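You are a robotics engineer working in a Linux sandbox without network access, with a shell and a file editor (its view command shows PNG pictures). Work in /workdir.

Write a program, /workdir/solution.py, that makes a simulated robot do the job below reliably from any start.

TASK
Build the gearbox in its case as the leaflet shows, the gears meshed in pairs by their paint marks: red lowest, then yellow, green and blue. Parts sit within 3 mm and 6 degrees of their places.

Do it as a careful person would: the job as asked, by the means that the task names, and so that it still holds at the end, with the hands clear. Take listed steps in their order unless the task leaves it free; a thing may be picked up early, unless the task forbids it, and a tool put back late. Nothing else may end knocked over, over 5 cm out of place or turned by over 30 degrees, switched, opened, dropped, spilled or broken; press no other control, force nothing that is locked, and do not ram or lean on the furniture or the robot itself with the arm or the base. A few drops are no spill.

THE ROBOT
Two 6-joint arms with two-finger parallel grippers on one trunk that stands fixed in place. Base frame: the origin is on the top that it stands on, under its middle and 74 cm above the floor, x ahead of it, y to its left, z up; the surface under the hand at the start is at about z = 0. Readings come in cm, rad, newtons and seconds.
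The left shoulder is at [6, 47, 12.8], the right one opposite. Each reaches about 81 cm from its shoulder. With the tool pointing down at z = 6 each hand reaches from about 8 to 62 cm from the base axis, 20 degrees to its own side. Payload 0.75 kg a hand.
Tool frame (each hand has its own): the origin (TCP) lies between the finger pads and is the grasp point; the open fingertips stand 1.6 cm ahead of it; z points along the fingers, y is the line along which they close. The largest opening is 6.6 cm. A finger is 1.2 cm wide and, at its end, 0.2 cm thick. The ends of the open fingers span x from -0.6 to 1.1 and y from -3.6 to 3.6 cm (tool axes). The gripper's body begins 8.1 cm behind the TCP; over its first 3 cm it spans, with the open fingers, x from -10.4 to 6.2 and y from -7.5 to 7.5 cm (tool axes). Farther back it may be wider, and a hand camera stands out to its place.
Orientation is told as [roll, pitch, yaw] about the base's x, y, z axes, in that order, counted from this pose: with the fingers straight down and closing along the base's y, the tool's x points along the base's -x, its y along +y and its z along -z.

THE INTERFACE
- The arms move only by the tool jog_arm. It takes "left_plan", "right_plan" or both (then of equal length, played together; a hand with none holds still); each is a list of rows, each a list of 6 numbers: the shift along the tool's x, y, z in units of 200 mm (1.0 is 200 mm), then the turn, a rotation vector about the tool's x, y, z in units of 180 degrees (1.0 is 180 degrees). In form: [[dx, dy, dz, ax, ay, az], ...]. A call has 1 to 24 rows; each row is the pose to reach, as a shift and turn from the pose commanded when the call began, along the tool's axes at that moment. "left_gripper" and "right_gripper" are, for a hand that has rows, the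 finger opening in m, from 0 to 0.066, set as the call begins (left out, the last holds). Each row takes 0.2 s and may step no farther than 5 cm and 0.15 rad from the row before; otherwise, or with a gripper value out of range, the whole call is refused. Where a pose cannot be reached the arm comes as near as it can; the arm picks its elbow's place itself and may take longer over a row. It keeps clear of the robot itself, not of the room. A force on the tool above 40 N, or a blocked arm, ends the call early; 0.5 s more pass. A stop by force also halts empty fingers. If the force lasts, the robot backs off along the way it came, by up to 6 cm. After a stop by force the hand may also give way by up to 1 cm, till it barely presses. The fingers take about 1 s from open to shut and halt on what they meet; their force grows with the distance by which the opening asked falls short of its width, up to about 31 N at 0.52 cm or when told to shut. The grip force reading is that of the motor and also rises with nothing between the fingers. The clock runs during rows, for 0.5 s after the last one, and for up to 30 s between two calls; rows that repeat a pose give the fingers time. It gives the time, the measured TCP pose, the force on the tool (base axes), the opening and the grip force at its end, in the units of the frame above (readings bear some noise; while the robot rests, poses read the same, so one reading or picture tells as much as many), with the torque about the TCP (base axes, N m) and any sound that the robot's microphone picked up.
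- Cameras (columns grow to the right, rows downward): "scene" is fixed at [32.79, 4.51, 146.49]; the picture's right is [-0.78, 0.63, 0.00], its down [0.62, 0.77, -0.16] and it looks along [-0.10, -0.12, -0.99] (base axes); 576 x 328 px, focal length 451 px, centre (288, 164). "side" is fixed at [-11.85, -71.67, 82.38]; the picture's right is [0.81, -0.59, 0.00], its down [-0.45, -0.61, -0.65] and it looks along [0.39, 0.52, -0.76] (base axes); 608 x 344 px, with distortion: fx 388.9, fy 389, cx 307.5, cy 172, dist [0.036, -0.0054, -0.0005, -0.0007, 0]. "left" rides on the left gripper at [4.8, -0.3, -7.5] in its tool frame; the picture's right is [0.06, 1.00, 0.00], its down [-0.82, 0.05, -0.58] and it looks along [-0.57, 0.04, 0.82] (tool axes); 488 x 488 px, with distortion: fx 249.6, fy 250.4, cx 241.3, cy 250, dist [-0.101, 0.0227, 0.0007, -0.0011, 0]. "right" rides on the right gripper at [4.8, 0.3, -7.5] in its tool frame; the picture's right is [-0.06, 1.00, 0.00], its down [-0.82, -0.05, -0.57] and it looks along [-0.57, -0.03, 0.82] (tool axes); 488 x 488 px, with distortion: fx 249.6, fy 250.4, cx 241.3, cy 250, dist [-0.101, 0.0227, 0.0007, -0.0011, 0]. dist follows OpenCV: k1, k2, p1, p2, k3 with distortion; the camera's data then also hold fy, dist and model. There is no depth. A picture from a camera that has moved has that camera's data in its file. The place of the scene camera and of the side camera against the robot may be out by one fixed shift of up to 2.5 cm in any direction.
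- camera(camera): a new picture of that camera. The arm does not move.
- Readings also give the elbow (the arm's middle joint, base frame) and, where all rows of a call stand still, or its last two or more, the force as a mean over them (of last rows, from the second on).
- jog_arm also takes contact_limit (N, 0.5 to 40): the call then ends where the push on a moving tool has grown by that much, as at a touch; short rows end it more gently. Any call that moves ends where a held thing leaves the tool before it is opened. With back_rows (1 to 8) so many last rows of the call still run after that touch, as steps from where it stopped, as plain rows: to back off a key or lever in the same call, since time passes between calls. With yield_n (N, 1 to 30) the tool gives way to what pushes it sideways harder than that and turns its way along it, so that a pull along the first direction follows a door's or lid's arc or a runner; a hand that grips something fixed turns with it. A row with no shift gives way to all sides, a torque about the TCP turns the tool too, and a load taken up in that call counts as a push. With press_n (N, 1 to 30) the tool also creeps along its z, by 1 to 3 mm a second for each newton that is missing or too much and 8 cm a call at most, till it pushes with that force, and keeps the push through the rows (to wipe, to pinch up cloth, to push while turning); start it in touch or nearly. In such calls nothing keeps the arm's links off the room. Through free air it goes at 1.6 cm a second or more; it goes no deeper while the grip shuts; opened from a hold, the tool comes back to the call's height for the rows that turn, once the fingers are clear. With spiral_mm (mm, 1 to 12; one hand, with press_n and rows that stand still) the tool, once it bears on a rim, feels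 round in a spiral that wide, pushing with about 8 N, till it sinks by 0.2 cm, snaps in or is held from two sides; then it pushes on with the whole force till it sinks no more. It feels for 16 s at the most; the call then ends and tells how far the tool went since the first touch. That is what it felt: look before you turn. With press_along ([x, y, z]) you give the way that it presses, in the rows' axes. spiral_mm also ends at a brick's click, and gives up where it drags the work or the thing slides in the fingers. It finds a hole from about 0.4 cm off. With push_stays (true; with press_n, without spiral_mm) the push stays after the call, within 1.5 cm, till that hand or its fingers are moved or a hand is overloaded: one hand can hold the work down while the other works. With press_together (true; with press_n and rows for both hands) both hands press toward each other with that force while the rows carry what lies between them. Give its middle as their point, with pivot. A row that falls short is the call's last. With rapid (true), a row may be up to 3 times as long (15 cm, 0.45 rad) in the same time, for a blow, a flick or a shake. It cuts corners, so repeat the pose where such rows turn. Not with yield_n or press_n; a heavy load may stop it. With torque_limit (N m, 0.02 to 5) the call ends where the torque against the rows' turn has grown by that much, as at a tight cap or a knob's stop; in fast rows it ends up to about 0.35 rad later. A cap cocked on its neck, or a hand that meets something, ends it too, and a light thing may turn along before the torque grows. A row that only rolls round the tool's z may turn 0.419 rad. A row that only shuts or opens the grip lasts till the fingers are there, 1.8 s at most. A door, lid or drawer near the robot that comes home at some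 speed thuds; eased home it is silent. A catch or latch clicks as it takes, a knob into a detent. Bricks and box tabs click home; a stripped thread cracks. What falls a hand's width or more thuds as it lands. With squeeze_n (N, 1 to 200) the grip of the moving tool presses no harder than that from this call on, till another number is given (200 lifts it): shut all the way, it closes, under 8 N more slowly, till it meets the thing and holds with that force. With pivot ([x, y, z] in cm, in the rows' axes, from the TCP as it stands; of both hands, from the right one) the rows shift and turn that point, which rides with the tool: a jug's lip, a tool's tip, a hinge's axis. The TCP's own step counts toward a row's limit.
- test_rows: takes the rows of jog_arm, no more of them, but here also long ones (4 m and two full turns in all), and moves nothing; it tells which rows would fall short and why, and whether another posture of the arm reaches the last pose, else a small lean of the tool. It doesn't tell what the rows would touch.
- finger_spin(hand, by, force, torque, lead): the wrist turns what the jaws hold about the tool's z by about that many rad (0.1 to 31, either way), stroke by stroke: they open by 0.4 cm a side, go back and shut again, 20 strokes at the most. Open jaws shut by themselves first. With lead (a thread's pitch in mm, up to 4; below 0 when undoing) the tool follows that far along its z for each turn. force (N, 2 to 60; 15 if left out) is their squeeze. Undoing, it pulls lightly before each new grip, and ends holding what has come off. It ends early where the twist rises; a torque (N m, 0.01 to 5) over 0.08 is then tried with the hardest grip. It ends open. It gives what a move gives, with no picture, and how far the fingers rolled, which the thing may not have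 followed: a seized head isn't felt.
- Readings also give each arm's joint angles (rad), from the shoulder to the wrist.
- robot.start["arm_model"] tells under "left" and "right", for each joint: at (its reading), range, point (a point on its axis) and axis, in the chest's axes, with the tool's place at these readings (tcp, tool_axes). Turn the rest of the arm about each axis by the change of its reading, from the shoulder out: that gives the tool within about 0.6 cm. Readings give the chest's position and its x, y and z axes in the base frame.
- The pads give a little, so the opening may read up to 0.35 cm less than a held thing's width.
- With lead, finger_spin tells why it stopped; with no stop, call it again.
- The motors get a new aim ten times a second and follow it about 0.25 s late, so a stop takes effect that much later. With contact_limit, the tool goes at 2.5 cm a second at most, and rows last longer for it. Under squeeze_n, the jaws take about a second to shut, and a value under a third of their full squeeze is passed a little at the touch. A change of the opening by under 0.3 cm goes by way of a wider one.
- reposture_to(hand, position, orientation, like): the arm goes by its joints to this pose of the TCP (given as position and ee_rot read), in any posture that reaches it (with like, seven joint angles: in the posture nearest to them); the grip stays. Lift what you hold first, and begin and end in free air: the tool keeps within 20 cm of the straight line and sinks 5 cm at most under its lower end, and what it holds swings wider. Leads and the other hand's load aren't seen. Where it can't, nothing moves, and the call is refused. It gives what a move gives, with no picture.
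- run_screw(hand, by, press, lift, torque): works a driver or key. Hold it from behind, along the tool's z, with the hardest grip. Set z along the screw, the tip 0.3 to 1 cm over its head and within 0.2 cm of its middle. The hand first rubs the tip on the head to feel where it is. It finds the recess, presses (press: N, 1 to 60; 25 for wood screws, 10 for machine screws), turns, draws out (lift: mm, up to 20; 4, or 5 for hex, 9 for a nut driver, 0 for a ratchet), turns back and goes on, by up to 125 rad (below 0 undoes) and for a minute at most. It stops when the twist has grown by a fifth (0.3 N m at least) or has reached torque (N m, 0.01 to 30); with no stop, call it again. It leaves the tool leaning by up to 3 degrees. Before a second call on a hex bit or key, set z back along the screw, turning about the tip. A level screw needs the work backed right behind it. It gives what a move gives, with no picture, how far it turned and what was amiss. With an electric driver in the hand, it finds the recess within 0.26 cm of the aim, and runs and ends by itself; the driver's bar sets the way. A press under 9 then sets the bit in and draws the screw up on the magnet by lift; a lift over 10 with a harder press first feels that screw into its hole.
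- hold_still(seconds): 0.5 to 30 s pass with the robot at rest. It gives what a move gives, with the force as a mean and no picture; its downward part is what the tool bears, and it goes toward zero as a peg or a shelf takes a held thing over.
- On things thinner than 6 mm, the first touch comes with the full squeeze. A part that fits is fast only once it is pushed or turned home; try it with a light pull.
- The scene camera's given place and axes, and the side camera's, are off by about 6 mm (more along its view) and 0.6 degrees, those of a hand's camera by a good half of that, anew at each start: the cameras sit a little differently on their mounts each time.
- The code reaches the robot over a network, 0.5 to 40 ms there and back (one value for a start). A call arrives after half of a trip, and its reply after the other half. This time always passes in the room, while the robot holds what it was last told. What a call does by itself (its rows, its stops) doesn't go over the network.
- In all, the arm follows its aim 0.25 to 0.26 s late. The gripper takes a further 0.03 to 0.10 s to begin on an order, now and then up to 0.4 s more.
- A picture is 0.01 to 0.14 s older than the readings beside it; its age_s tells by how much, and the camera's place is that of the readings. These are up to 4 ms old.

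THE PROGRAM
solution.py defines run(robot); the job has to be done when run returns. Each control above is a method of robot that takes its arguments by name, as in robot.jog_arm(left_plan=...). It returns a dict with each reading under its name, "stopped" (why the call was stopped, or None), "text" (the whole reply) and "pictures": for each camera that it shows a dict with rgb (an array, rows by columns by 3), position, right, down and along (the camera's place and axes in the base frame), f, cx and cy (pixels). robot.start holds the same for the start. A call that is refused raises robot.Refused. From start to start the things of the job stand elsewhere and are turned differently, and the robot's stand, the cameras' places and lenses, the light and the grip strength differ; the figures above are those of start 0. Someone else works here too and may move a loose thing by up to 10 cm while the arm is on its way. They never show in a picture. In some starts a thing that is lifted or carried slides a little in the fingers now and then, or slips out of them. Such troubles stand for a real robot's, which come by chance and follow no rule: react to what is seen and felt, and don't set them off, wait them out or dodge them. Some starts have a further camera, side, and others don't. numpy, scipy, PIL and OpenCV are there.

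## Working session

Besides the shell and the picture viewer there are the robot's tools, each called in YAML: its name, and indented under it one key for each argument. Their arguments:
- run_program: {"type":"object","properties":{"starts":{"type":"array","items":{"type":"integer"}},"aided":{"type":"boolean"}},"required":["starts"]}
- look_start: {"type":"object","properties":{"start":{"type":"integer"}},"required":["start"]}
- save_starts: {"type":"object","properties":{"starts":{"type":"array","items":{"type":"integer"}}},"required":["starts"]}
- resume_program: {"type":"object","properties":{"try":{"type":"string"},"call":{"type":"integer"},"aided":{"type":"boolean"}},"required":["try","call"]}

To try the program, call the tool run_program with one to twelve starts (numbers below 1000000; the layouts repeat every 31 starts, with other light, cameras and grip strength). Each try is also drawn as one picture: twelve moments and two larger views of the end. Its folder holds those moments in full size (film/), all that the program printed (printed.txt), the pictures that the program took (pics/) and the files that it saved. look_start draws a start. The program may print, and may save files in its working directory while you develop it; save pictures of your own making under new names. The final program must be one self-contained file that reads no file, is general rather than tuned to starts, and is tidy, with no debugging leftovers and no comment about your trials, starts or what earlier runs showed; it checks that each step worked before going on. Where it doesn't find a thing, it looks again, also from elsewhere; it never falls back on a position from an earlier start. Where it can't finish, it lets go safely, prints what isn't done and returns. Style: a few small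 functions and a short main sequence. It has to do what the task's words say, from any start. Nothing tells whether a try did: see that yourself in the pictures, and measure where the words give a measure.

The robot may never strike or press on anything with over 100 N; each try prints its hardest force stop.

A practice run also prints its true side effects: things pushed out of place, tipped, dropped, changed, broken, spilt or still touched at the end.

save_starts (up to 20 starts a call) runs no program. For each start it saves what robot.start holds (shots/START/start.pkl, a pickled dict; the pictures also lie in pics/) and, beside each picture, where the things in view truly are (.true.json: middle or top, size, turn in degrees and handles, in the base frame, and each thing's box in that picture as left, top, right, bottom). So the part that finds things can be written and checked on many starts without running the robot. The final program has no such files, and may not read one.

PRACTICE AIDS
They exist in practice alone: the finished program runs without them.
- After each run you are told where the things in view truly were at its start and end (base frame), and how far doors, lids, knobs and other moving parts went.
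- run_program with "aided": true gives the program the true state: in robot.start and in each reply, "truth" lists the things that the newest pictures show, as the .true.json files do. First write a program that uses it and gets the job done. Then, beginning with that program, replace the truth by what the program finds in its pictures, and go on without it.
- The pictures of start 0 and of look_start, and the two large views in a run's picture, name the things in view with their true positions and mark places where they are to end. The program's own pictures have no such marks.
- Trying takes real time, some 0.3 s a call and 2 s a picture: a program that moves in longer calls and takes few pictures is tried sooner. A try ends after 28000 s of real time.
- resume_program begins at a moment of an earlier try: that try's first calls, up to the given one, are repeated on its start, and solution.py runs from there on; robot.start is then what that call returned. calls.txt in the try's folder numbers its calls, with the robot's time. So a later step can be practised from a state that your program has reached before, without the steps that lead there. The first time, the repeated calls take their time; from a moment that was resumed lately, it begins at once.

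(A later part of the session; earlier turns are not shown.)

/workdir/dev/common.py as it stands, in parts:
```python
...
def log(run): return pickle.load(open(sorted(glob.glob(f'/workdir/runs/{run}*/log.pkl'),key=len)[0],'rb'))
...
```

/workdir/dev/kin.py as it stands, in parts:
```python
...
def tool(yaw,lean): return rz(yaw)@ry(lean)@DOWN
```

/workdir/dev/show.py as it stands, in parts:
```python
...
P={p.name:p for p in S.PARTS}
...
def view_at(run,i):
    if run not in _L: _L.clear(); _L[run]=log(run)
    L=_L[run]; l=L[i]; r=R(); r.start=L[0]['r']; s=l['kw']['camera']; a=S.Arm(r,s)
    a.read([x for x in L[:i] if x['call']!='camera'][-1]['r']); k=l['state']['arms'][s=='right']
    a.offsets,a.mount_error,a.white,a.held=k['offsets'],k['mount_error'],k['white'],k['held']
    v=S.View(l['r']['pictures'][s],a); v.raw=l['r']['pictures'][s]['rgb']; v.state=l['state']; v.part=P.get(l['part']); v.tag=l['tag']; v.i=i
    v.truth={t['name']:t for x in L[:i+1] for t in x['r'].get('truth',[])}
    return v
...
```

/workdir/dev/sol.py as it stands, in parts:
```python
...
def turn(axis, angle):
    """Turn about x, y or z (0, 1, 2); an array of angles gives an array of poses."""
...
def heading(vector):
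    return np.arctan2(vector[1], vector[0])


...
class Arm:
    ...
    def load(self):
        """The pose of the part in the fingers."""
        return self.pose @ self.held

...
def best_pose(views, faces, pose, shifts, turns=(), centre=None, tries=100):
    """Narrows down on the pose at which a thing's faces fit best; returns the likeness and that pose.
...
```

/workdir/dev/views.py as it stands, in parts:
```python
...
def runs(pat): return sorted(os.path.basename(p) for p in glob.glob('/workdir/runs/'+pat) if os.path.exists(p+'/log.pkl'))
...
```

```bash
cd /workdir/dev; cat src/60_plan.py src/70_bench.py; cat build.sh spy.py wrap.py ed.py
```

```text
# ---------------------------------------------------------------- planning

LEANS = np.arange(-9, 10) * 0.1
LINE_OF_SIGHT = np.linspace([1.3, 0, -1], [4.8, 0, -7.5], 6)


def post(arm, inward, radius, height, lean=0.0):
    """A pose round the arm's own shoulder, inward being the bearing toward the other arm."""
    bearing = -inward * np.sign(arm.shoulder[1])
    return flat(*arm.shoulder[:2], bearing) @ shift([radius, 0, height]) @ hand(0.0, lean)


def hand_points(width):
    """Points over the outside of the hand at this opening, in the tool's frame."""
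    points = []
    for back in (0, 0.6, 1.4, 2.4, 3.6, 4.5, 5.3, 6.1, 7.0):
        half, thick = min(0.5 + 0.5 * back, 3.0), min(0.2 + 0.56 * back, 3.0)
        points += [(max(0.25 - 0.05 * back, 0) + x * half, side * (width / 2 + y * thick), 1.6 - back)
                   for x in (-1, 0, 1) for y in (0.1, 1) for side in (1, -1)]
    for x0, x1, half, z in ((-3.4, 2.6, 7.7, -8.1), (3.9, 6.3, 1.3, -6.9), (-10.6, -6, 2.3, -9.4)):
        points += itertools.product(np.linspace(x0, x1, int(x1 - x0) + 1), np.linspace(-half, half, int(2 * half) + 1), [z])
    return np.vstack([points] + [4 * spokes(16) - back * Z for back in (13, 16, 19, 22)])


def column(place, radius, top, hollow=-np.inf):
    """An obstacle (a function that tells how far points are from it): an upright cylinder or tube."""
    def gap(x, y, z):
        away = np.sqrt((x - float(place[0])) ** 2 + (y - float(place[1])) ** 2)
        return np.maximum(np.maximum(hollow - away, away - float(radius)), z - float(top))
    return gap


def columns(pose, solids):
    tops = apply(pose, np.array(solids)[:, :3])
    return [column(top, radius, top[2]) for top, (*_, radius) in zip(tops, solids)]


def wall(case):
    """The case's wall as an obstacle."""
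    corners = apply(case, np.c_[RIM, RIM[:, 0]]) - case[:3, 3]
    bearings, radii = heading(corners.T), norm(RIM, axis=1)

    def gap(x, y, z):
        x, y = x - float(case[0, 3]), y - float(case[1, 3])
        beside = np.sqrt(x * x + y * y) - np.interp(np.arctan2(y, x), bearings, radii, period=2 * np.pi)
        return np.maximum(np.abs(beside) - 0.45, z - RIM_TOP)
    return gap


def tent(pose):
    """The leaflet, folded like a tent, as an obstacle."""
    def gap(x, y, z):
        ahead, aside = (a * x + b * y + c for a, b, _, c in inv(pose)[:2].tolist())
        slope = (np.abs(ahead - 15) - 15.6) * float(np.sin(LEAFLET_SLOPE)) + z * float(np.cos(LEAFLET_SLOPE))
        return np.maximum(np.maximum(slope, z - 27), np.abs(aside) - 21.4)
    return gap


def gaps(poses, points, obstacles):
    """For each pose, how far the nearest of the tool's points is from the table and from each obstacle."""
    x, y, z = np.moveaxis(apply(poses, points), -1, 0).astype(np.float32, "C")
    return np.stack([z.min(-1)] + [gap(x, y, z).min(-1) for gap in obstacles], -1)


def pose_costs(arm, poses, points, obstacles, least=0.0, lift=0.0):
    """How cramped each pose is; infinite where the hand cannot reach it and rise from it, or does more than graze."""
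    slack = np.minimum(arm.slack(poses), arm.slack(shift(lift * Z) @ poses))
    cost = np.full(slack.shape, np.inf)
    room = gaps(poses[slack > 0], points, obstacles) - least
    nearness = 2 * np.exp(-2 * np.abs(room[:, 1:])).sum(-1) - 40 * np.minimum(room, 0).sum(-1)
    cost[slack > 0] = np.where(room.min(-1) > -0.35, nearness, np.inf)
    return cost + np.exp(-8 * np.abs(slack))


def cheapest(cost):
    return np.unravel_index(np.argmin(cost), cost.shape)


def joint_path(arm, stations, step):
    """Rows along straight joint moves through the stations."""
    path = []
    for a, b in zip(stations, stations[1:]):
        poses = arm.forward(np.linspace(a, b, 11))
        moves = between(poses[:-1], poses[1:])
        count = int(10 * max(norm(moves[:, :3], axis=1).max() / step, norm(moves[:, 3:], axis=1).max() / 0.11)) + 1
        path += list(np.linspace(a, b, count + 1)[1:]) + [b]


def raised(arm, pose, by):
    """A pose that much higher, drawn in toward the shoulder as far as the reach demands."""
    inward = (arm.shoulder - pose[:3, 3]) * [1, 1, 0]
    poses = shift(by * Z + np.linspace(0, 0.4, 21)[:, None] * inward) @ pose
    return poses[np.argmax(np.minimum(arm.slack(poses), -0.04))]


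def rise(arm, by):
    """Takes the hand straight up."""
    heights = np.linspace(0, by, int(by) + 2)[1:]
    arm.follow(arm.inverse(np.array([raised(arm, arm.pose, height) for height in heights])))


def travel(arm, goal, obstacles):
    """Goes to the goal by the lowest way that keeps clear of the obstacles."""
    carried = [apply(arm.held, arm.part.points() - droop * arm.load[2, :3]) for droop in (0, 1.5) if arm.part]
    points = np.vstack([hand_points(arm.width), *carried])
    ends = np.array([arm.pose, goal])
    needed = np.minimum(gaps(ends, points, obstacles).min(0) - 0.15, 1.5)
    best = (-np.inf, None)
    rises = sorted(itertools.product((0, 3, 6, 10, 15, 21), repeat=2), key=sum)
    for detour, heights in itertools.product((0, 0.3, 0.5, 0.7), rises):
        ways = [raised(arm, flat(*chance.normal(0, detour * by, 2)) @ end, by) for end, by in zip(ends, heights) if by]
        stations = [arm.pose, *ways, goal]
        path = joint_path(arm, arm.inverse(np.array(stations)), 2.5 if arm.part else 3.3)
        spare = np.min(gaps(arm.forward(np.vstack([path, (path[1:] + path[:-1]) / 2])), points, obstacles) - needed)
        if spare > best[0] and all(arm.slack(way) > -0.05 for way in ways):
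            best = spare, path
        if best[0] >= 0:
            break
    if best[0] < -0.7:
        raise Trouble("there is no clear way for the arm")
    arm.follow(best[1])


def viewpoint(arm, target, distance, obstacles, yaw, spread=0.0):
    """A clear pose from which the hand's camera looks down on the target, about that far off and at that yaw."""
    yaws, leans, rays, extras = np.meshgrid(yaw + np.arange(-5, 6) * 0.3, np.arange(-3, 4) * 0.2,
                                            (0.15, 0.3, 0.5), (0, 3, 7, 12, 20), indexing="ij")
    sight = np.stack([-np.sin(rays), 0 * rays, np.cos(rays)], -1)
    poses = shift(target) @ hand(yaws, leans) @ shift(-arm.mount[:3, 3] - (distance + extras)[..., None] * sight)
    cost = 2 * (rays - leans) ** 2 + 0.7 * np.abs(yaws - yaw) + 0.08 * extras + spread * rays + 0.7 * np.abs(leans)
    cost[arm.slack(poses) < 0.02] = np.inf
    for batch in np.array_split(np.argsort(cost, axis=None), 20):
        options = poses.reshape(-1, 4, 4)[batch]
        total = cost.flat[batch] + pose_costs(arm, options, hand_points(6.6), obstacles, least=1.5)
        if np.isfinite(total.min()):
            return options[total.argmin()]
    raise Trouble("there is no place to look from")


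# ---------------------------------------------------------------- the workplace

HOVER, PRESS = 1.1, 0.6
UNKNOWN_THINGS = column([0, 0], 200, 15)
CALIBRATION_VIEWS = ((0, 27), (0.9, 20), (1.8, 24), (2.7, 19), (0.2, 17), (-0.9, 24), (-1.8, 19), (-2.7, 22))
SURVEY_POSTS = np.array([(bearing, 21, 29, 0) for bearing in (-0.3, 0.3, 0.9, 1.5)]
                        + [(bearing, 37, 30, 0) for bearing in (1.35, 1.0, 0.65, 0.3, -0.05)]
                        + [(bearing, 49, 30, -0.22) for bearing in (0, 0.3, 0.55, 0.8, 1.1)])


class Bench:
    """The arms, and what is known of the things before them."""

    def __init__(self, robot):
        self.robot, self.arms = robot, [Arm(robot, side) for side in ("left", "right")]
        self.busy = self.arms[0]
        self.fixtures = [column([0, 0], 6, 100), column([-10, 0], 9, 100)]
        self.fixtures += [column(arm.shoulder, *size) for arm in self.arms for size in ((11.5, 8.2), (9.5, 19))]
        self.case, self.places, self.holders, self.built = None, {}, {}, []

    def home(self, part):
        return self.case @ flat(*part.axis, z=part.seat)

    def over_case(self):
        return column(self.case[:3, 3], 10, 9)

    def obstacles(self, but=None):
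        found = self.fixtures + ([] if self.places else [UNKNOWN_THINGS])
        for part, pose in self.holders.items():
            found += columns(pose, part.holder.solids)
        for part, pose in self.places.items():
            sideways = norm(pose[:2, 2])
            for x, y, top, radius in part.solids if part is not but else ():
                ends = apply(pose, [[x, y, z] for z in np.linspace(top, 0, int(1 + sideways * top / 2))])
                found += [column(end, radius, end[2] + sideways * radius) for end in ends]
        return found

    def park(self, arm):
        rest = post(arm, 0.1, 26, 24)
        if norm((arm.pose - rest)[:3, 3]) > 3:
            travel(arm, rest, self.obstacles())

    def go(self, arm, goal):
        """Takes an arm to a pose, once the other is out of its way."""
        self.park(self.arms[arm is self.arms[0]])
        self.busy = arm
        travel(arm, goal, self.obstacles())

    def look_at(self, place, sights, distance):
        """Pictures of targets, each at its own yaw, by the arm that is nearest to the place and as far as it gets there."""
        arm, views = min(self.arms, key=lambda arm: norm(arm.shoulder - place)), []
        for target, yaw in sorted(sights, key=lambda sight: wrap(sight[1] - heading(place - arm.shoulder))):
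            with suppress(Trouble):
                self.go(arm, viewpoint(arm, target, distance, self.obstacles(), yaw))
                arm.grip(6.6)
                views.append(arm.look())
        return views


def calibrate(bench):
    """Finds the case and, by looking at it from many sides, where the hands and their cameras truly are."""
    for arm in bench.arms:
        bench.park(arm)
    scene = View(bench.robot.camera(camera="scene")["pictures"]["scene"])
    rough = search_outline(scene, polygon(RIM, RIM_TOP, 0.3), [35, 0], 40, 0.3, np.arange(-np.pi, np.pi, 0.08))[1]
    case, sightings = None, []
    for arm in sorted(bench.arms, key=lambda arm: norm(arm.shoulder - rough[:3, 3])):
        for roll, distance in CALIBRATION_VIEWS:
            middle = apply(rough if case is None else case, [1, 0, RIM_TOP])
            bench.go(arm, viewpoint(arm, middle, distance, bench.obstacles(), heading(middle - arm.shoulder) + roll, spread=2))
            view = arm.look()
            pose, points, holes = match_bolt_holes(dark_holes(view, middle, 18), case)
            if len(points) >= (7 if case is None else 5):
                sightings.append(Sighting(view, points, view.project(holes)))
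                case, = adjust(bench.arms, [(pose if case is None else case, sightings)], 5)
    views = [sighting.view for sighting in sightings]
    if min(sum(view.arm is arm for view in views) for arm in bench.arms) < 4:
        raise Trouble("the case was not found")
    for reach in (3, 1.5):
        case, = adjust(bench.arms, [(case, [Match(view, case, CASE_OUTLINE, reach, GREY, 8) for view in views])], 0.4)
    for arm in bench.arms:
        arm.white = white_of([view for view in views if view.arm is arm], case)
    bench.case = case
    bench.fixtures += [wall(case), *columns(case, CASE_SOLIDS)]


def look_around(bench):
    """Pictures of the whole table, each time from somewhat different places."""
    views = []
    for arm in bench.arms:
        arm.grip(6.6)
        for place in SURVEY_POSTS + chance.uniform(-1, 1, 4) * [0.08, 1, 0, 0]:
            bench.go(arm, post(arm, *place))
            views.append(arm.look())
    return views


def right_way_round(bench, pose):
    """Tells the lying drum's ends apart by their pins, of which the foot has the longer; and whether both showed."""
    ends, excess = [pose, pose @ END_FOR_END], [0, 0]
    for k, end in enumerate(ends):
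        for view in bench.look_at(pose[:3, 3], [(apply(end, 19 * Z), heading(-end[:3, 2]))], 10):
            likeness, end = best_pose([view], [DRUM_DISC], end, [0.4 * X, 0.4 * Y])
            sharpness, tip = best_pose([view], [DRUM_TIP], end @ shift(0.15 * Z), [0.3 * end[:3, 2]])
            excess[k] = (between(end, tip)[2] - 0.15) * (min(likeness, sharpness) > 0.45)
    return ends[np.argmin(excess)], np.prod(excess) < 0


def seek(bench, part, places):
    """Looks from all sides at one place after another, and again at a doubtful find; tells whether the part showed."""
    for place in places:
        for caution in (0.12, 0):
            views = bench.look_at(place, [(place - 6 * spoke, heading(spoke)) for spoke in spokes(7)], 25)
            likeness, pose = find_part(views, part, place, bench.home(part), bench.places)
            if likeness > part.sure + caution:
                bench.places[part] = pose
                return True
            if likeness < part.sure - 0.15:
                break
            place = apply(pose, part.points()).mean(0)
    return False


def survey(bench, sought=None):
    """Looks over the whole table, and then closely for the sought part and for any that did not show."""
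    views = look_around(bench)
    if not bench.places:
        bench.fixtures.append(tent(find_leaflet(views, bench.case)))
    bench.places = find_parts(views, [part for part in PARTS + EMPTY_BLOCKS if part not in bench.built], bench.places)
    bench.holders = {part: pose for part, pose in bench.places.items() if part.holder} | bench.holders
    bench.places.update({part: bench.home(part) for part in bench.built})
    for part in PARTS:
        if part is sought or part not in bench.places:
            hints = [bench.places.pop(part)[:3, 3]] if part in bench.places else []
            seek(bench, part, [*hints, *strays(views, bench.obstacles() + [bench.over_case()])])


@dataclass
class Move:
    """A way to carry a part: the arm, its grasp in the part's frame, and the poses in which the part begins and ends."""
    cost: float
    arm: Arm
    grasp: np.ndarray
    start: np.ndarray
    goal: np.ndarray


def opening(part):
    return min(2 * part.radius + (2.2 if part.holder or part is DRUM else 1.2), 6.6)


def best_move(bench, part, place, goal, lift):
    """The least cramped move from a place to a goal; a round part may turn about the upright on its way."""
    corner = 0.5 * (np.cos(LEANS) + np.abs(np.sin(LEANS)) - 1)
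    pinches = shift((part.pinch + corner)[:, None] * Z) @ hand(0, LEANS) @ shift(-PINCH)
    grips = np.array([flat(*grip) for grip in part.grips])
    turns_freely = part is not PLATE and goal[2, 2] > 0.9
    ends = turn(2, YAWS) if turns_freely else grips
    linked = np.zeros((len(grips), len(ends))) if turns_freely else np.where(np.eye(len(grips)), 0, np.inf)
    picks, puts, obstacles = place @ grips[:, None] @ pinches, goal @ ends[:, None] @ pinches, bench.obstacles(part)
    jaws, moves = np.vstack([hand_points(opening(part)), hand_points(2 * part.radius)[:12], LINE_OF_SIGHT]), []
    leaning = 8 * (LEANS - 0.1) ** 2 if part in WASHERS else 2 * (LEANS + 0.1) ** 2
    overhang = 3 * (norm(part.grips[:, None, :2] - part.solids[:, :2].mean(0), axis=2) > 3.5)
    for arm in bench.arms:
        pick = pose_costs(arm, picks, jaws, obstacles, lift=3.5) + 5 * np.abs(picks[..., 2, 1]) + overhang
        put = pose_costs(arm, puts, hand_points(2 * part.radius + 0.7), obstacles, lift=lift)
        if part.height > 5:  # an outstretched arm is too unsteady for a long part
            put += 15 * np.maximum(1.15 - arm.inverse(shift(lift * Z) @ puts)[..., 2], 0) ** 2
        first, last = arm.inverse(picks)[:, None, :, 5], arm.inverse(puts)[..., 5]
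        cost = pick[:, None] + put + linked[..., None] + leaning + 0.1 * (np.abs(first) + np.abs(first - last))
        cost[..., LEANS < (-0.65 if part.height > 5 else -1)] = np.inf
        grip, end, lean = cheapest(cost)
        moves.append(Move(cost.min(), arm, grips[grip] @ pinches[lean], place, goal @ ends[end] @ inv(grips[grip])))
    return min(moves, key=lambda move: move.cost)


def free_spots(bench, part, pose, count):
    """Some poses on the table, within both arms' reach, where the part has room; on its side if it is so now."""
    spots = shift(chance.uniform([12, -25, 0], [42, 25, 0], (400, 3))) @ turn(2, chance.uniform(-np.pi, np.pi, 400))
    if lies(pose):
        spots = spots @ shift(part.radius * Z - pose[:3, 3]) @ pose
    room = gaps(spots, part.points(), bench.obstacles(part) + [bench.over_case()])[:, 1:].min(1)
    return spots[np.argsort(-np.minimum(room, 4))[:count]]


def handiest(bench, arm, goals, lift):
    """The one of these poses of the held part that cramps the hand least."""
    poses = goals @ inv(arm.held)
    cost = pose_costs(arm, poses, hand_points(arm.width + 0.7), bench.obstacles(), -PRESS * (arm.part in WASHERS), lift)
    if np.isinf(cost.min()):
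        raise Trouble("it cannot be put there as it is held")
    return goals[np.argmin(cost + 0.1 * np.abs(arm.inverse(poses)[:, 5] - arm.joints[5]))]


def plan(bench, part):
    """The move that takes a part home, or else to a place from where it can be taken home; and whether it goes home."""
    place, home, lift = bench.places[part], bench.home(part), part.entry - part.seat + HOVER + 0.2
    place, known = right_way_round(bench, place) if part is DRUM and lies(place) else (place, True)
    direct = best_move(bench, part, place, home, lift)
    direct.cost += 0 if known else 100
    options, detour = [(direct.cost, direct)], 15 if part is DRUM and not lies(place) else 4
    for spot in free_spots(bench, part, place, 30) if direct.cost > detour + 5 and not part.holder else ():
        onward = best_move(bench, part, spot, home, lift)
        for end in [np.eye(4)] + [END_FOR_END] * bool(lies(place)):
            relay = best_move(bench, part, place @ end, spot @ end, 3.5)
            options.append((detour + relay.cost + onward.cost, relay))
    cost, move = min(options, key=lambda option: option[0])
    if np.isinf(cost):
        raise Trouble("no hand can take it to its place")
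    return move, move is direct

#!/bin/bash
# build.sh [experiment.py]: library (+ experiment) + logging wrapper -> solution.py; library alone -> dev/sol.py
cd /workdir/dev; cat src/*.py > sol.py; cat sol.py $@ wrap.py > ../solution.py; python3 -c "import ast;ast.parse(open('/workdir/solution.py').read())"


# ---- development logging (wrappers only)
def _ab(n): return ''.join(w[0] for w in n.replace('marked ', '').split())
_S = dict(bench=None, part=None, stage='')
def _say(*a): print(f"[{ROBOT.n} {getattr(ROBOT, 'last', {}).get('clock', 0):.0f}s]", *a)
def _true(part=None):
    t = ROBOT.truth((part or _S['part']).name)
    return f"T{t['centre']} tilt {t['tilt']} z{t['foot_top_z']}" if t else ''
def _spy(name, after=None, before=None, owner=None, stage=None):
    f = getattr(owner, name) if owner else globals()[name]
    def g(*a, **k):
        old = _S['stage']; _S['stage'] = stage or old
        if before: before(*a, **k)
        try: r = f(*a, **k)
        finally: _S['stage'] = old
        if after: after(r, *a, **k)
        return r
    setattr(owner, name, g) if owner else globals().__setitem__(name, g)
def _state():
    b = _S['bench']
    return dict(case=b.case, arms=[dict(offsets=a.offsets.copy(), mount_error=a.mount_error.copy(), white=a.white, sag=a.sag.copy(), aim=a.aim.copy(), held=a.held) for a in b.arms],
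                places={p.name: q for p, q in b.places.items()}, holders={p.name: q for p, q in b.holders.items()}, built=[p.name for p in b.built], leaflet=_S.get('leaflet'))
def _install(b, p):
    _S.update(part=p, bench=b); ROBOT.tag(begin=p.name, state=_state()); _say('=====', p.name, _true())
_spy('calibrate', lambda r, b: _say('case', b.case[:2, 3]), lambda b: _S.update(bench=b), stage='case')
_spy('seek', stage='close'); _spy('right_way_round', lambda r, b, p: _say('drum', r[0][:3, 3], r[0][:3, 2], r[1], _true(DRUM)), stage='ends'); _spy('look_around', stage='survey'); _spy('pick', stage='hover'); _spy('close_on', stage='closed'); _spy('fit', stage='fit')
_spy('find_leaflet', lambda r, *a: _S.update(leaflet=r))
_spy('look', lambda r, arm: ROBOT.tag(tag=_S['stage'] if arm.part or _S['stage'] != 'fit' else 'after', part=_S['part'] and _S['part'].name, state=_state()), owner=Arm)
_spy('install', lambda r, b, p: _say('DONE', _ab(p.name), _true()), _install)
_spy('find_part', lambda r, v, p, c, h, o: _say('find', _ab(p.name), 'at', c, len(v), '%.2f' % r[0], *([r[1][:3, 3], r[1][:3, 2]] if r[0] else []), _true(p)))
_spy('survey', lambda r, b, *a: _say('stock; off:', [(_ab(p.name), b.places[p][:3, 3] if p in b.places else None) for p in PARTS if p not in b.places or ROBOT.truth(p.name) and norm(b.places[p][:2, 3] - ROBOT.truth(p.name)['centre'][:2]) > (4.5 if p is PLATE else 1.8)]))
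_spy('plan', lambda r, *a: _say('plan', r[0].arm.side, 'lean %.1f roll %.1f cost %.1f' % (np.arcsin(r[0].grasp[2, 0]), r[0].arm.inverse(r[0].goal @ r[0].grasp)[5], r[0].cost), 'home' if r[1] else 'RELAY'))
def _bp(r, views, faces, pose, shifts, turns=(), centre=None, tries=0):
    if _S['stage'] in ('hover', 'closed', 'fit', 'plumb', 'ends'):
        c = pose[:3, 3] if centre is None else centre; F = shift(c) @ turn(2, heading(views[0].tool[:3, 1]) - np.pi / 2)
        d = between(F, r[1] @ inv(pose) @ F); print('      see', _S['stage'], round(r[0], 2), d[:3], d[3:] if norm(d[3:]) > 1e-4 else '')
_spy('best_pose', _bp); _spy('check_plumb', stage='plumb')
_spy('settle', lambda r, arm, goal, within, point=PINCH: _say('  settle', ROBOT.n - _S['n'] - 1, apply(arm.pose, point) - apply(goal, point), _true()), lambda *a, **k: _S.update(n=ROBOT.n), Arm)
_spy('stir', lambda r, arm, *a: arm.part and _S.setdefault('zs', []).append((arm.pose @ arm.held)[2, 3]), owner=Arm)
_spy('grip', lambda r, arm, w: w == 0 and _say('  closed', arm.width, _true()), owner=Arm)
_spy('sink', lambda r, arm, goal, *a: _say('  sink', np.array(_S['zs']) - goal[2], _true()), lambda *a: _S.update(zs=[]))
class _Abort(Exception): pass
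def _eh(b, p):
    _S[p] = _S.get(p, 0) + 1
    if _S[p] >= 4: raise _Abort()
_spy('back_off', None, _eh)


class Logged:
    def __init__(s, robot):
        s.robot, s.start, s.Refused, s.log, s.n = robot, robot.start, robot.Refused, [dict(call='start', r=robot.start)], 0
        s.last = robot.start
    def __getattr__(s, name):
        def call(**kw):
            r = getattr(s.robot, name)(**kw); s.n += 1
            s.log.append(dict(call=name, kw=kw, r=r))
            if name != 'camera': s.last = r
            return r
        return call
    def tag(s, **kw): s.log[-1].update(kw)
    def truth(s, name):
        for l in s.log[::-1]:
            for t in l['r'].get('truth', []):
                if t['name'] == name: return t
_run = run
def run(robot):
    import pickle
    global ROBOT
    np.set_printoptions(precision=2, suppress=True, linewidth=200)
    ROBOT = Logged(robot)
    import contextlib
    try:
        with open('out.txt', 'w') as f, contextlib.redirect_stdout(f): _run(ROBOT)
    except _Abort: pass
    finally: pickle.dump(ROBOT.log, open('log.pkl', 'wb'))
def sub(f,old,new,count=1):
    p='/workdir/dev/'+f if '/' in f or not f[0].isdigit() else [x for x in __import__('glob').glob(f'/workdir/dev/src/{f}*')][0]
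    s=open(p).read(); assert old in s,(f,old); open(p,'w').write(s.replace(old,new,count))
def span(f,a,b,new):
    p='/workdir/dev/'+f if '/' in f or not f[0].isdigit() else [x for x in __import__('glob').glob(f'/workdir/dev/src/{f}*')][0]
    s=open(p).read(); i=s.index(a); j=s.index(b,i) if b else len(s); open(p,'w').write(s[:i]+new+s[j:])
```

```bash
cd /workdir/dev; cat blk.sh; cat views.py; cat x18.py; cat x34.py; cat att.py; ./blk.sh 033_start58 "output shaft" | head -60; ./blk.sh 033_start58 "input shaft" | head -60
```

```text
#!/bin/bash
awk -v p="===== $2" 'index($0,"=====")&&f{exit} index($0,p){f=1} f' /workdir/runs/$1/out.txt | cut -c1-170 | sed 's/  */ /g'
"""collect(runs, pred) -> cached list of views"""
from show import *
import os
def collect(run):
    p=f'/tmp/views_{run}.pkl'
    L=log(run); out=[]
    for i,l in enumerate(L):
        if l['call']=='camera' and l.get('part') and l.get('tag') not in ('survey','case','close',None): 
            v=view_at(run,i); v.run=run; out.append(v)
    return out
def runs(pat): return sorted(os.path.basename(p) for p in glob.glob('/workdir/runs/'+pat) if os.path.exists(p+'/log.pkl'))
def stored(name):
    V=pickle.load(open(f'/tmp/w/{name}.pkl','rb'))
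    for v in V: v.part=P[v.part]; v.rgb=v.rgb.astype(np.float32)
    return V
"""x18.py RUN name a b: truth of a part, tool position, force per call"""
from views import *
L=log(sys.argv[1]); T={}
for i,l in enumerate(L[:int(sys.argv[4])]):
    T.update({t['name']:t for t in l['r'].get('truth',[])})
    if i<int(sys.argv[3]): continue
    t=T[sys.argv[2]]
    if l['call']!='jog_arm': print(i,'cam',l.get('tag')); continue
    s='left' if 'left_plan' in l['kw'] else 'right'; r=l['r']
    print(i,s,len(l['kw'][s+'_plan']),r[s+'_position'],r[s+'_wrist_force'],r[s+'_width'],t['centre'],t['tilt'],(r['stopped'] or '')[:60])
"""bearings: state at last gauge of each attempt"""
from views import *
np.set_printoptions(precision=2,suppress=True,linewidth=200)
for run in sum((runs(p+'*') for p in sys.argv[1:]),[]):
    L=log(run); T={}
    end={t['name']:t for l in L for t in l['r'].get('truth',[])}
    bb=np.array(end['large ball bearing']['centre']); c=np.round([bb[0],bb[1]+2.2,0])
    for i,l in enumerate(L[:500]):
        T.update({t['name']:t for t in l['r'].get('truth',[])})
        if l.get('tag')!='fit' or 'ball' not in l['part'] or i+3>=len(L): continue
        p=P[l['part']]; t=T[p.name]; nx=L[i+1]['kw']; s=l['kw']['camera']
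        if len(L[i-1]['kw'].get(s+'_plan',[]))!=1 or len(nx.get(s+'_plan',[]))==8: continue
        v=view_at(run,i); st=next((x['state'] for x in L[i+1:] if 'state' in x),None)
        if st is None: continue
        load=S.inv(st['case'])@v.tool@st['arms'][s=='right']['held']
        go=s+'_gripper' in nx; T2=dict(T); T2.update({t['name']:t for x in L[i:i+4] for t in x['r'].get('truth',[])})
        if go and t['tilt']<3 and T2[p.name]['tilt']<2: continue
        print(run[1:3],run[-2:],i,p.name[0],'lean %.1f'%np.arcsin(v.tool[2,0]),'bel',load[:3,3]-[*p.axis,p.seat],load[:2,2],'true',np.array(t['centre'])-c-[*p.axis,4.7],t['tilt'],('GO -> %d'%T2[p.name]['tilt']) if go else '')
import glob,re,collections,sys
C=collections.defaultdict(list)
for f in sorted(glob.glob(f'/workdir/runs/{sys.argv[1]}_start*/out.txt')):
    s=[]
    for blk in open(f).read().split('=====')[1:]:
        name=blk.split(' T[')[0].strip().split('\n')[0].strip()
        k=name.split()[-1]; n=blk.count('  sink')-blk.count('RELAY')
        C[k].append(n)
        if n!=1 or '\nThe ' in blk.replace('The gearbox',''): s.append(f"{''.join(w[0] for w in name.replace('marked ','').split())}:{n}"+'!'*len(re.findall(r'\nThe (?!gearbox)',blk)))
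    print(f.split('/')[-2],*s, '|', open(f).read().strip().split('\n')[-1][:60])
print({k:dict(collections.Counter(v)) for k,v in C.items()})
[166 261s] ===== output shaft T[44.2, -27.5, 6.4] tilt 0 z[0.4, 12.4]
[166 261s] plan right lean -0.1 roll -0.0 cost 0.0 home
 see hover 0.85 [ 0.33 -0.01 -0. ] 
[171 269s] settle 1 [ 0.03 -0.07 0.17] T[44.2, -27.5, 6.4] tilt 0 z[0.4, 12.4]
 see hover 0.79 [ 0.01 0.02 -0. ] 
[174 272s] settle 1 [-0.07 -0.06 0.04] T[44.2, -27.5, 6.4] tilt 0 z[0.4, 12.4]
 see hover 0.89 [-0.02 0.02 -0. ] 
[176 273s] closed 1.63 T[44.2, -27.4, 6.4] tilt 0 z[0.4, 12.4]
 see hover 0.86 [0. 0.05 0.11] 
 see fit 0.88 [0. 0. 0.01] 
 see plumb 0.79 [ 0. -0.04 0.11] [-0.02 -0.02 -0. ]
[186 288s] settle 3 [-0.09 -0.06 -0.18] T[32.0, -17.2, 11.9] tilt 2 z[5.8, 17.9]
[200 317s] sink [4.17 3.87 3.52 3.1 2.7 1.92 1.12 0.43 0.27 0.27 0.26 0.26 0.22] T[32.1, -17.1, 7.8] tilt 1 z[1.8, 13.8]
 see fit 0.82 [-0.09 0.12 0. ] 
[203 319s] DONE os T[32.0, -17.2, 7.8] tilt 0 z[1.8, 13.8]
[203 319s] ===== input shaft T[41.9, 7.8, 7.0] tilt 0 z[0.4, 13.6]
[203 319s] plan right lean -0.6 roll 1.6 cost 0.9 home
 see hover 0.6 [ 0.62 -0.43 0. ] 
[208 326s] settle 1 [-0.13 0.12 0.27] T[41.9, 7.8, 7.0] tilt 0 z[0.4, 13.6]
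 see hover 0.73 [0.02 0.03 0. ] 
[211 329s] settle 1 [-0.04 -0.06 0.07] T[41.9, 7.8, 7.0] tilt 0 z[0.4, 13.6]
 see hover 0.83 [1. 0.07 0. ] 
[214 332s] settle 1 [-0.03 0.02 0.02] T[41.9, 7.8, 7.0] tilt 0 z[0.4, 13.6]
 see hover 0.78 [-0.17 -0.07 0. ] 
[216 333s] closed 1.1 T[41.9, 7.8, 7.0] tilt 0 z[0.4, 13.6]
 see hover 0.8 [ 0. -0. 0.07] 
 see fit 0.91 [-0. 0.02 -0.02] 
 see plumb 0.73 [ 0. -0.08 -0. ] [-0. 0.1 0. ]
[225 345s] settle 2 [ 0.01 -0.03 -0.13] T[31.0, -12.6, 12.8] tilt 6 z[6.2, 19.5]
[247 391s] sink [4.15 3.78 3.47 3.38 3.34 2.69 2.45 2.41 2.26 2.12 1.96 1.95 1.78 1.74 1.59 1.54 1.25 1.24 1.11 1.01 0.89] T[30.7, -12.5, 10.3] tilt 14 z[3.7, 17.0]
The input shaft: it is not in the fingers as it should be.
[249 393s] closed 0.91 T[30.7, -12.6, 13.9] tilt 13 z[7.2, 20.5]
[253 400s] settle 1 [-0.02 0.08 0.23] T[15.2, -14.2, 8.8] tilt 12 z[2.2, 15.5]
[261 416s] sink [2.03 1.62 1.28 0.82 0.59 0.08 0.07] T[15.3, -14.2, 6.6] tilt 12 z[-0.1, 13.3]
[263 419s] plan right lean -0.0 roll -0.3 cost 0.1 home
 see hover 0.5 [0.64 0.41 0. ] 
The input shaft: it is no longer where it was.
[290 454s] find is at [ 17.13 -14.07 0. ] 7 0.33 [37.85 4.21 0.4 ] [0. 0. 1.] T[9.5, -12.8, 0.8] tilt 90 z[-0.3, 1.8]
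[313 485s] find is at [ 33.15 -15.16 4. ] 7 0.55 [ 44.02 -27.19 0.4 ] [0. 0. 1.] T[9.5, -12.8, 0.8] tilt 90 z[-0.3, 1.8]
[336 525s] find is at [ 44.02 -27.19 6.65] 7 0.52 [ 43.78 -27.74 0.4 ] [0. 0. 1.] T[9.5, -12.8, 0.8] tilt 90 z[-0.3, 1.8]
[419 650s] find is at [ 8.75 -12.5 2. ] 7 0.28 [24.6 8.43 0.4 ] [0. 0. 1.] T[9.5, -12.8, 0.8] tilt 90 z[-0.3, 1.8]
[440 672s] find is at [ 43.25 -18.5 2. ] 7 0.48 [ 43.91 -27.47 0.4 ] [0. 0. 1.] T[9.5, -12.8, 0.8] tilt 90 z[-0.3, 1.8]
[463 713s] find is at [ 43.91 -27.47 6.65] 7 0.53 [ 43.8 -27.37 0.4 ] [0. 0. 1.] T[9.5, -12.8, 0.8] tilt 90 z[-0.3, 1.8]
[484 736s] find is at [ 33.5 -26.75 2. ] 7 0.53 [ 43.69 -28.04 0.4 ] [0. 0. 1.] T[9.5, -12.8, 0.8] tilt 90 z[-0.3, 1.8]
[507 775s] find is at [ 43.69 -28.04 6.65] 7 0.57 [ 43.71 -27.43 0.4 ] [0. 0. 1.] T[9.5, -12.8, 0.8] tilt 90 z[-0.3, 1.8]
[529 805s] find is at [20.75 60.25 2. ] 7 0.00 T[9.5, -12.8, 0.8] tilt 90 z[-0.3, 1.8]
[529 805s] stock; off: [('is', None)]
[551 836s] find is at [25.04 62.28 0. ] 7 0.00 T[9.5, -12.8, 0.8] tilt 90 z[-0.3, 1.8]
[574 868s] find is at [ 33.15 -15.16 4. ] 7 0.55 [ 44.01 -27.1 0.4 ] [0. 0. 1.] T[9.5, -12.8, 0.8] tilt 90 z[-0.3, 1.8]
[597 907s] find is at [ 44.01 -27.1 6.65] 7 0.53 [ 43.86 -27.7 0.4 ] [0. 0. 1.] T[9.5, -12.8, 0.8] tilt 90 z[-0.3, 1.8]
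[679 1023s] find is at [ 43.25 -18.5 2. ] 7 0.48 [ 43.91 -27.5 0.4 ] [0. 0. 1.] T[9.5, -12.8, 0.8] tilt 90 z[-0.3, 1.8]
[702 1062s] find is at [ 43.91 -27.5 6.65] 7 0.54 [ 43.84 -27.22 0.4 ] [0. 0. 1.] T[9.5, -12.8, 0.8] tilt 90 z[-0.3, 1.8]
[724 1091s] find is at [ 6.5 -11.75 2. ] 7 0.00 T[9.5, -12.8, 0.8] tilt 90 z[-0.3, 1.8]
[747 1125s] find is at [22.25 59.5 2. ] 7 0.00 T[9.5, -12.8, 0.8] tilt 90 z[-0.3, 1.8]
[770 1157s] find is at [32.75 54.25 2. ] 7 0.00 T[9.5, -12.8, 0.8] tilt 90 z[-0.3, 1.8]
[770 1157s] stock; off: [('is', None)]
Stopped, as the input shaft could not be fitted. Not built in: input shaft, red marked input gear, red marked output gear, yellow marked output gear, yellow marked input 
```

```bash
cd /workdir; ls runs | tr '\n' ' '; du -sh runs; df -h /workdir | tail -1; cat dev/states.py dev/offl.py | head -120
```

```text
003_start5 004_start0 005_start21 006_start5 007_start21 007_start24 007_start28 007_start3 008_start21 009_start21 010_start21 011_start21 012_start21 013_start0 013_start12 013_start14 013_start16 013_start2 013_start20 013_start23 013_start26 013_start29 013_start30 013_start5 013_start8 014_start31 014_start32 014_start34 014_start38 014_start39 014_start45 014_start47 014_start50 014_start52 014_start57 014_start59 014_start61 015_start31 015_start32 015_start34 015_start38 015_start39 015_start45 016_start31 016_start32 016_start39 017_start32 017_start38 017_start39 017_start45 017_start47 017_start50 018_start32 018_start34 018_start38 018_start39 018_start45 018_start47 018_start50 018_start61 019_start31 019_start32 019_start33 019_start34 019_start35 019_start37 019_start38 019_start39 019_start45 019_start47 019_start50 019_start61 020_start33 020_start34 020_start35 020_start39 021_start31 021_start33 021_start34 021_start35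 021_start36 021_start37 021_start39 021_start45 021_start47 021_start55 021_start57 021_start61 022_start33 022_start34 022_start35 022_start36 022_start37 022_start40 022_start41 022_start42 022_start43 022_start47 022_start55 022_start61 023_start37 024_start37 025_start37 026_start37 027_start34 027_start36 027_start42 027_start44 027_start46 027_start48 027_start49 027_start51 027_start52 027_start53 027_start54 027_start55 028_start53 029_start53 030_start47 030_start51 030_start53 030_start54 030_start55 030_start56 030_start58 030_start59 030_start60 030_start65 030_start67 030_start86 031_start56 032_start56 033_start51 033_start58 033_start59 033_start60 033_start62 033_start66 033_start70 033_start76 033_start80 033_start86 033_start88 033_start90 20G	runs
/dev/vda        252G   25G   57G  31% /
"""states.py RUNPAT: bench states at each part's begin, by clock -> /workdir/dev/states.pkl"""
from views import *
p='/workdir/dev/states.pkl'; D=pickle.load(open(p,'rb')) if os.path.exists(p) else {}
for run in runs(sys.argv[1]+'*'):
    L=log(run); s0=dict(L[0]['r']); s0['pictures']={k:{a:b for a,b in v.items() if a!='rgb'} for k,v in s0['pictures'].items()}; out=[]
    for i,l in enumerate(L):
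        if l['call']=='jog_arm': last=l['r']
        if 'begin' in l: D[(run,i)]=dict(clock=last['clock'],left=last['left_position'],right=last['right_position'],start=s0,state=l['state'],part=l['begin']); out.append(''.join(w[0] for w in l['begin'].replace('marked ','').split())+':%d'%i)
    print(run,*out)
pickle.dump(D,open(p,'wb'))
import pickle, numpy as np, sol
from sol import *
np.set_printoptions(precision=2,suppress=True,linewidth=200)
class R: pass
def bench_at(run,i):
    d=pickle.load(open('/workdir/dev/states.pkl','rb'))[(run,i)]; r=R(); r.start=d['start']; bench=Bench(r); s=d['state']
    for arm,k in zip(bench.arms,s['arms']): arm.offsets,arm.mount_error,arm.white,arm.sag,arm.aim=k['offsets'],k['mount_error'],k['white'],k['sag'],k['aim']; arm.motors=arm.aim-arm.sag
    P={p.name:p for p in PARTS+EMPTY_BLOCKS}
    bench.case=s['case']; bench.fixtures+=[wall(s['case']),*columns(s['case'],CASE_SOLIDS),tent(s['leaflet'])]
    bench.places={P[k]:v for k,v in s['places'].items()}; bench.holders={P[k]:v for k,v in s['holders'].items()}; bench.built=[P[k] for k in s['built']]
    return bench
```

```bash
cd /workdir/dev; cat show.py; cat > x35.py <<'E'
"""shaft picks: single-view XY against triangulation"""
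from views import *
np.set_printoptions(precision=2,suppress=True,linewidth=200)
out=[]
for run in sum((runs(p+'*') for p in sys.argv[1:]),[]):
    L=log(run); cur=[]
    for i,l in enumerate(L[:700]):
        if l['call']=='camera' and l.get('tag')=='hover' and l['part'] in('input shaft','output shaft'):
            s=l['kw']['camera']
            if l['part'] in l['state']['places']: cur.append((view_at(run,i),l['state']['places'][l['part']],l['part']))
        if l['call']=='jog_arm' and cur and any(l['kw'].get(s+'_gripper')==0 for s in('left','right')):
            out.append((run,cur,l['r'][cur[0][0].arm.side+'_width'])); cur=[]
    log.cache_clear() if hasattr(log,'cache_clear') else None
for _,cur,_ in out:
    for v,_,_ in cur: v.arm.robot=None; v.part=None; v.arm.part=None
pickle.dump(out,open('/tmp/w/shaftpicks.pkl','wb'))
print(len(out))
E
time python3 x35.py 027 030 033
```

```text
"""show.py RUN:i ... : raw pictures with the finger mask outline and the model's points."""
from common import *; import sol as S, sys
class R: pass
P={p.name:p for p in S.PARTS}
_L={}
def view_at(run,i):
    if run not in _L: _L.clear(); _L[run]=log(run)
    L=_L[run]; l=L[i]; r=R(); r.start=L[0]['r']; s=l['kw']['camera']; a=S.Arm(r,s)
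    a.read([x for x in L[:i] if x['call']!='camera'][-1]['r']); k=l['state']['arms'][s=='right']
    a.offsets,a.mount_error,a.white,a.held=k['offsets'],k['mount_error'],k['white'],k['held']
    v=S.View(l['r']['pictures'][s],a); v.raw=l['r']['pictures'][s]['rgb']; v.state=l['state']; v.part=P.get(l['part']); v.tag=l['tag']; v.i=i
    v.truth={t['name']:t for x in L[:i+1] for t in x['r'].get('truth',[])}
    return v
def draw(v,pts=None,sc=1,box=(44,0,400)):
    im=v.raw.copy(); m=np.isnan(v.rgb[...,0]).astype(np.uint8); im[(cv2.dilate(m,np.ones((3,3)))-m)>0]=(0,255,255)
    x,y,w=box; im=cv2.resize(im[y:y+w,x:x+w],None,fx=sc,fy=sc,interpolation=cv2.INTER_CUBIC)
    if pts is not None:
        for u in (v.project(pts)-[x,y]+.5)*sc-.5: cv2.circle(im,tuple(np.round(u).astype(int).tolist()),1,(0,255,0),-1)
    return im
if __name__=='__main__':
    ims=[];lab=[]
    for a in sys.argv[1:]:
        run,ii=a.split(':')
        for i in ii.split(','):
            v=view_at(run,int(i)); ims.append(draw(v)); lab.append(f'{run} {i} {v.tag}')
    mont(ims,min(4,len(ims)),labels=lab)
71
real	0m11.145s
user	0m6.588s
sys	0m3.523s
```

```bash
cd /workdir/dev; cat > x36.py <<'E'
from views import *
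np.set_printoptions(precision=2,suppress=True,linewidth=200)
X,Y,Z=np.eye(3)
for run,cur,w in pickle.load(open('/tmp/w/shaftpicks.pkl','rb')):
    p=P[cur[0][2]]; a=b=cur[0][1]; V=[]; la=[];lb=[]
    for v,_,_ in cur:
        V.append(v)
        l,a=S.best_pose([v],p.faces,a,[.8*X,.8*Y]); la.append(l)
        l,b=S.best_pose(V,p.faces,b,[.8*X,.8*Y,0.3*Z*(len(V)>1)]); lb.append(l)
    F=S.turn(2,S.heading(v.tool[:3,1])-np.pi/2)[:3,:3]
    print(run[1:3],run[-2:],p.name[0],'%.1f'%np.arcsin(v.tool[2,0]),w,np.array(la),np.array(lb),F.T@(b-a)[:3,3])
E
time python3 x36.py
```

```text
27 34 o -0.6 1.63 [0.9  0.72 0.88 0.88] [0.9  0.8  0.82 0.83] [-0.5   0.    0.12]
27 34 i -0.2 1.43 [0.91 0.91 0.83] [0.91 0.91 0.88] [ 0.06  0.03 -0.05]
27 36 o -0.3 1.61 [0.92 0.85 0.86] [0.92 0.88 0.87] [ 0.04 -0.01 -0.02]
27 36 i -0.2 1.4 [0.89 0.9  0.81] [0.89 0.89 0.86] [ 0.1   0.   -0.07]
27 42 o -0.2 1.61 [0.87 0.88 0.89] [0.87 0.88 0.87] [-0.12  0.01  0.09]
27 42 i -0.2 1.4 [0.83 0.86 0.79] [0.83 0.85 0.83] [-0.22  0.01  0.19]
27 44 o -0.1 1.63 [0.85 0.82 0.87] [0.85 0.84 0.85] [-0.02 -0.01  0.  ]
27 44 i -0.2 1.41 [0.86 0.76 0.83] [0.86 0.81 0.82] [-0.13 -0.02  0.11]
27 46 o -0.4 1.62 [0.86 0.87 0.85] [0.86 0.87 0.85] [-0.04 -0.    0.01]
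27 46 i -0.2 1.42 [0.87 0.84 0.84] [0.87 0.85 0.84] [ 0.13 -0.03 -0.1 ]
27 48 o -0.2 1.62 [0.88 0.88 0.87] [0.88 0.88 0.88] [ 0.22 -0.05 -0.2 ]
27 48 i -0.1 1.41 [0.88 0.88 0.86] [0.88 0.88 0.86] [-0.09 -0.03  0.1 ]
27 49 o -0.1 1.6 [0.83 0.84 0.88] [0.83 0.83 0.84] [ 0.01 -0.03 -0.03]
27 49 i -0.4 1.4 [0.79 0.84 0.9 ] [0.79 0.81 0.84] [-0.14 -0.03  0.08]
27 51 o -0.3 1.62 [0.88 0.89 0.88] [0.88 0.88 0.87] [-0.18 -0.    0.09]
27 51 i -0.3 1.4 [0.91 0.86 0.84] [0.91 0.88 0.85] [-0.04  0.06  0.03]
27 52 o -0.1 1.63 [0.86 0.85 0.9 ] [0.86 0.86 0.87] [ 0.01  0.03 -0.01]
27 52 i -0.2 1.39 [0.7  0.71 0.82] [0.7  0.71 0.73] [ 0.05  0.02 -0.03]
27 53 o -0.3 1.64 [0.9 0.9 0.9] [0.9  0.9  0.88] [-0.21  0.01  0.11]
27 53 i -0.4 1.42 [0.83 0.86 0.92] [0.83 0.84 0.86] [ 0.08 -0.   -0.04]
27 54 o -0.3 1.63 [0.9  0.9  0.88] [0.9  0.91 0.9 ] [ 0.14 -0.03 -0.12]
27 54 i -0.4 1.43 [0.78 0.85 0.92] [0.78 0.81 0.84] [-0.27 -0.01  0.12]
27 55 o -0.3 1.62 [0.85 0.85 0.85] [0.85 0.85 0.84] [-0.07  0.01  0.03]
27 55 i -0.4 1.41 [0.86 0.77 0.89] [0.86 0.81 0.82] [ 0.09  0.03 -0.04]
30 47 o -0.3 1.62 [0.84 0.85 0.82] [0.84 0.85 0.85] [ 0.19 -0.01 -0.14]
30 47 i -0.4 1.42 [0.88 0.84 0.86] [0.88 0.84 0.85] [ 0.04  0.04 -0.04]
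30 51 o -0.3 1.62 [0.87 0.88 0.87] [0.87 0.88 0.86] [-0.03  0.02  0.01]
30 51 i -0.3 1.4 [0.89 0.87 0.85] [0.89 0.88 0.87] [-0.01  0.04  0.  ]
30 51 i -0.3 1.43 [0.84 0.86 0.73] [0.84 0.85 0.81] [ 0.    0.01 -0.02]
30 53 o -0.3 1.64 [0.89 0.89 0.9 ] [0.89 0.88 0.88] [-0.1   0.03  0.05]
30 53 i -0.4 1.42 [0.82 0.84 0.92] [0.82 0.82 0.85] [-0.01  0.    0.  ]
30 54 o -0.3 1.63 [0.9  0.91 0.87] [0.9  0.9  0.89] [ 0.09  0.   -0.07]
30 54 i -0.4 1.43 [0.76 0.84 0.93] [0.76 0.79 0.83] [-0.16 -0.02  0.07]
30 55 o -0.3 1.62 [0.82 0.86 0.83] [0.82 0.84 0.83] [-0.06 -0.03  0.02]
30 55 i -0.3 1.41 [0.85 0.77 0.85] [0.85 0.8  0.82] [ 0.17  0.03 -0.12]
30 56 o -0.3 1.63 [0.88 0.89 0.84] [0.88 0.88 0.86] [-0. -0. -0.]
30 56 i -0.3 1.42 [0.82 0.79 0.87] [0.82 0.8  0.82] [-0.26 -0.02  0.15]
30 58 o -0.1 1.63 [0.83 0.75 0.88] [0.83 0.79 0.81] [-0.09 -0.    0.1 ]
30 58 i -0.6 1.42 [0.83 0.86 0.8 ] [0.83 0.85 0.83] [ 0.19  0.03 -0.05]
30 60 o -0.1 1.65 [0.77 0.78 0.87] [0.77 0.78 0.8 ] [-0.13 -0.    0.13]
30 60 i -0.6 1.44 [0.85 0.89 0.73] [0.85 0.87 0.82] [ 0.09 -0.01 -0.03]
30 65 o -0.6 1.6 [0.84 0.71 0.89 0.89] [0.84 0.76 0.8  0.81] [-0.58  0.04  0.14]
30 65 i -0.2 1.41 [0.89 0.89 0.83] [0.89 0.89 0.87] [-0.14 -0.02  0.11]
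30 67 o -0.3 1.62 [0.87 0.9  0.87] [0.87 0.88 0.88] [ 0.02  0.05 -0.03]
30 67 i -0.2 1.41 [0.9  0.88 0.8 ] [0.9  0.89 0.86] [ 0.11  0.   -0.09]
30 86 o -0.3 1.62 [0.88 0.88 0.87] [0.88 0.87 0.87] [-0.04  0.01  0.02]
30 86 i -0.4 1.4 [0.86 0.75 0.7 ] [0.86 0.8  0.76] [ 0.07  0.03 -0.04]
33 51 o -0.4 1.62 [0.87 0.84 0.84] [0.87 0.88 0.83] [-0.12  0.03  0.04]
33 51 i -0.5 1.43 [0.81 0.82 0.88] [0.81 0.82 0.83] [-0.03  0.01  0.  ]
33 58 o -0.1 1.63 [0.85 0.79 0.89] [0.85 0.82 0.84] [ 0.06 -0.03 -0.07]
33 58 i -0.6 1.1 [0.6  0.73 0.83 0.78] [0.6  0.67 0.72 0.76] [-1.27  0.08  0.32]
33 59 o -0.1 1.63 [0.8  0.77 0.88] [0.8  0.77 0.81] [ 0.11 -0.01 -0.12]
33 59 i -0.2 1.41 [0.69 0.68 0.87] [0.69 0.68 0.74] [ 0.05 -0.   -0.04]
33 60 o -0.1 1.65 [0.81 0.78 0.88] [0.81 0.79 0.81] [-0.2   0.04  0.2 ]
33 60 i -0.6 1.44 [0.84 0.89 0.63] [0.84 0.86 0.79] [ 0.22  0.02 -0.06]
33 62 o -0.1 1.62 [0.87 0.86 0.92] [0.87 0.86 0.88] [ 0.   -0.01 -0.01]
33 62 i -0.6 1.41 [0.89 0.87 0.87] [0.89 0.87 0.86] [-0.55 -0.02  0.14]
33 66 o -0.1 1.62 [0.86 0.84 0.9 ] [0.86 0.85 0.86] [-0.06  0.02  0.04]
33 66 i -0.4 1.41 [0.89 0.8  0.87] [0.89 0.84 0.85] [ 0.24  0.01 -0.12]
33 70 o -0.4 1.62 [0.87 0.85 0.81] [0.87 0.86 0.85] [ 0.16 -0.04 -0.11]
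33 70 i -0.5 1.42 [0.9  0.87 0.87] [0.9  0.89 0.88] [ 0.09  0.03 -0.04]
33 76 o -0.1 1.64 [0.82 0.74 0.88] [0.82 0.78 0.81] [-0.09  0.01  0.05]
33 76 i -0.6 1.4 [0.62 0.71 0.86] [0.62 0.67 0.74] [ 0.46  0.02 -0.15]
33 80 o -0.1 1.61 [0.86 0.85 0.87] [0.86 0.85 0.86] [ 0.1  -0.02 -0.16]
33 80 i -0.5 1.41 [0.8  0.78 0.86] [0.8  0.78 0.8 ] [-0.15 -0.01  0.05]
33 86 o -0.4 1.62 [0.88 0.86 0.85] [0.88 0.86 0.85] [-0.23  0.01  0.09]
33 86 i -0.5 1.4 [0.75 0.8  0.87] [0.75 0.77 0.8 ] [ 0.04  0.07 -0.02]
33 88 o -0.4 1.61 [0.9  0.89 0.84] [0.9  0.9  0.86] [-0.09  0.03  0.  ]
33 88 i -0.5 1.41 [0.78 0.82 0.82] [0.78 0.8  0.8 ] [ 0.17  0.04 -0.06]
33 90 o -0.1 1.63 [0.83 0.82 0.9 ] [0.83 0.82 0.84] [ 0.08  0.05 -0.08]
33 90 i -0.2 1.41 [0.67 0.65 0.87] [0.67 0.66 0.73] [ 0.18 -0.03 -0.15]
real	0m18.247s
user	0m16.908s
sys	0m1.383s
```

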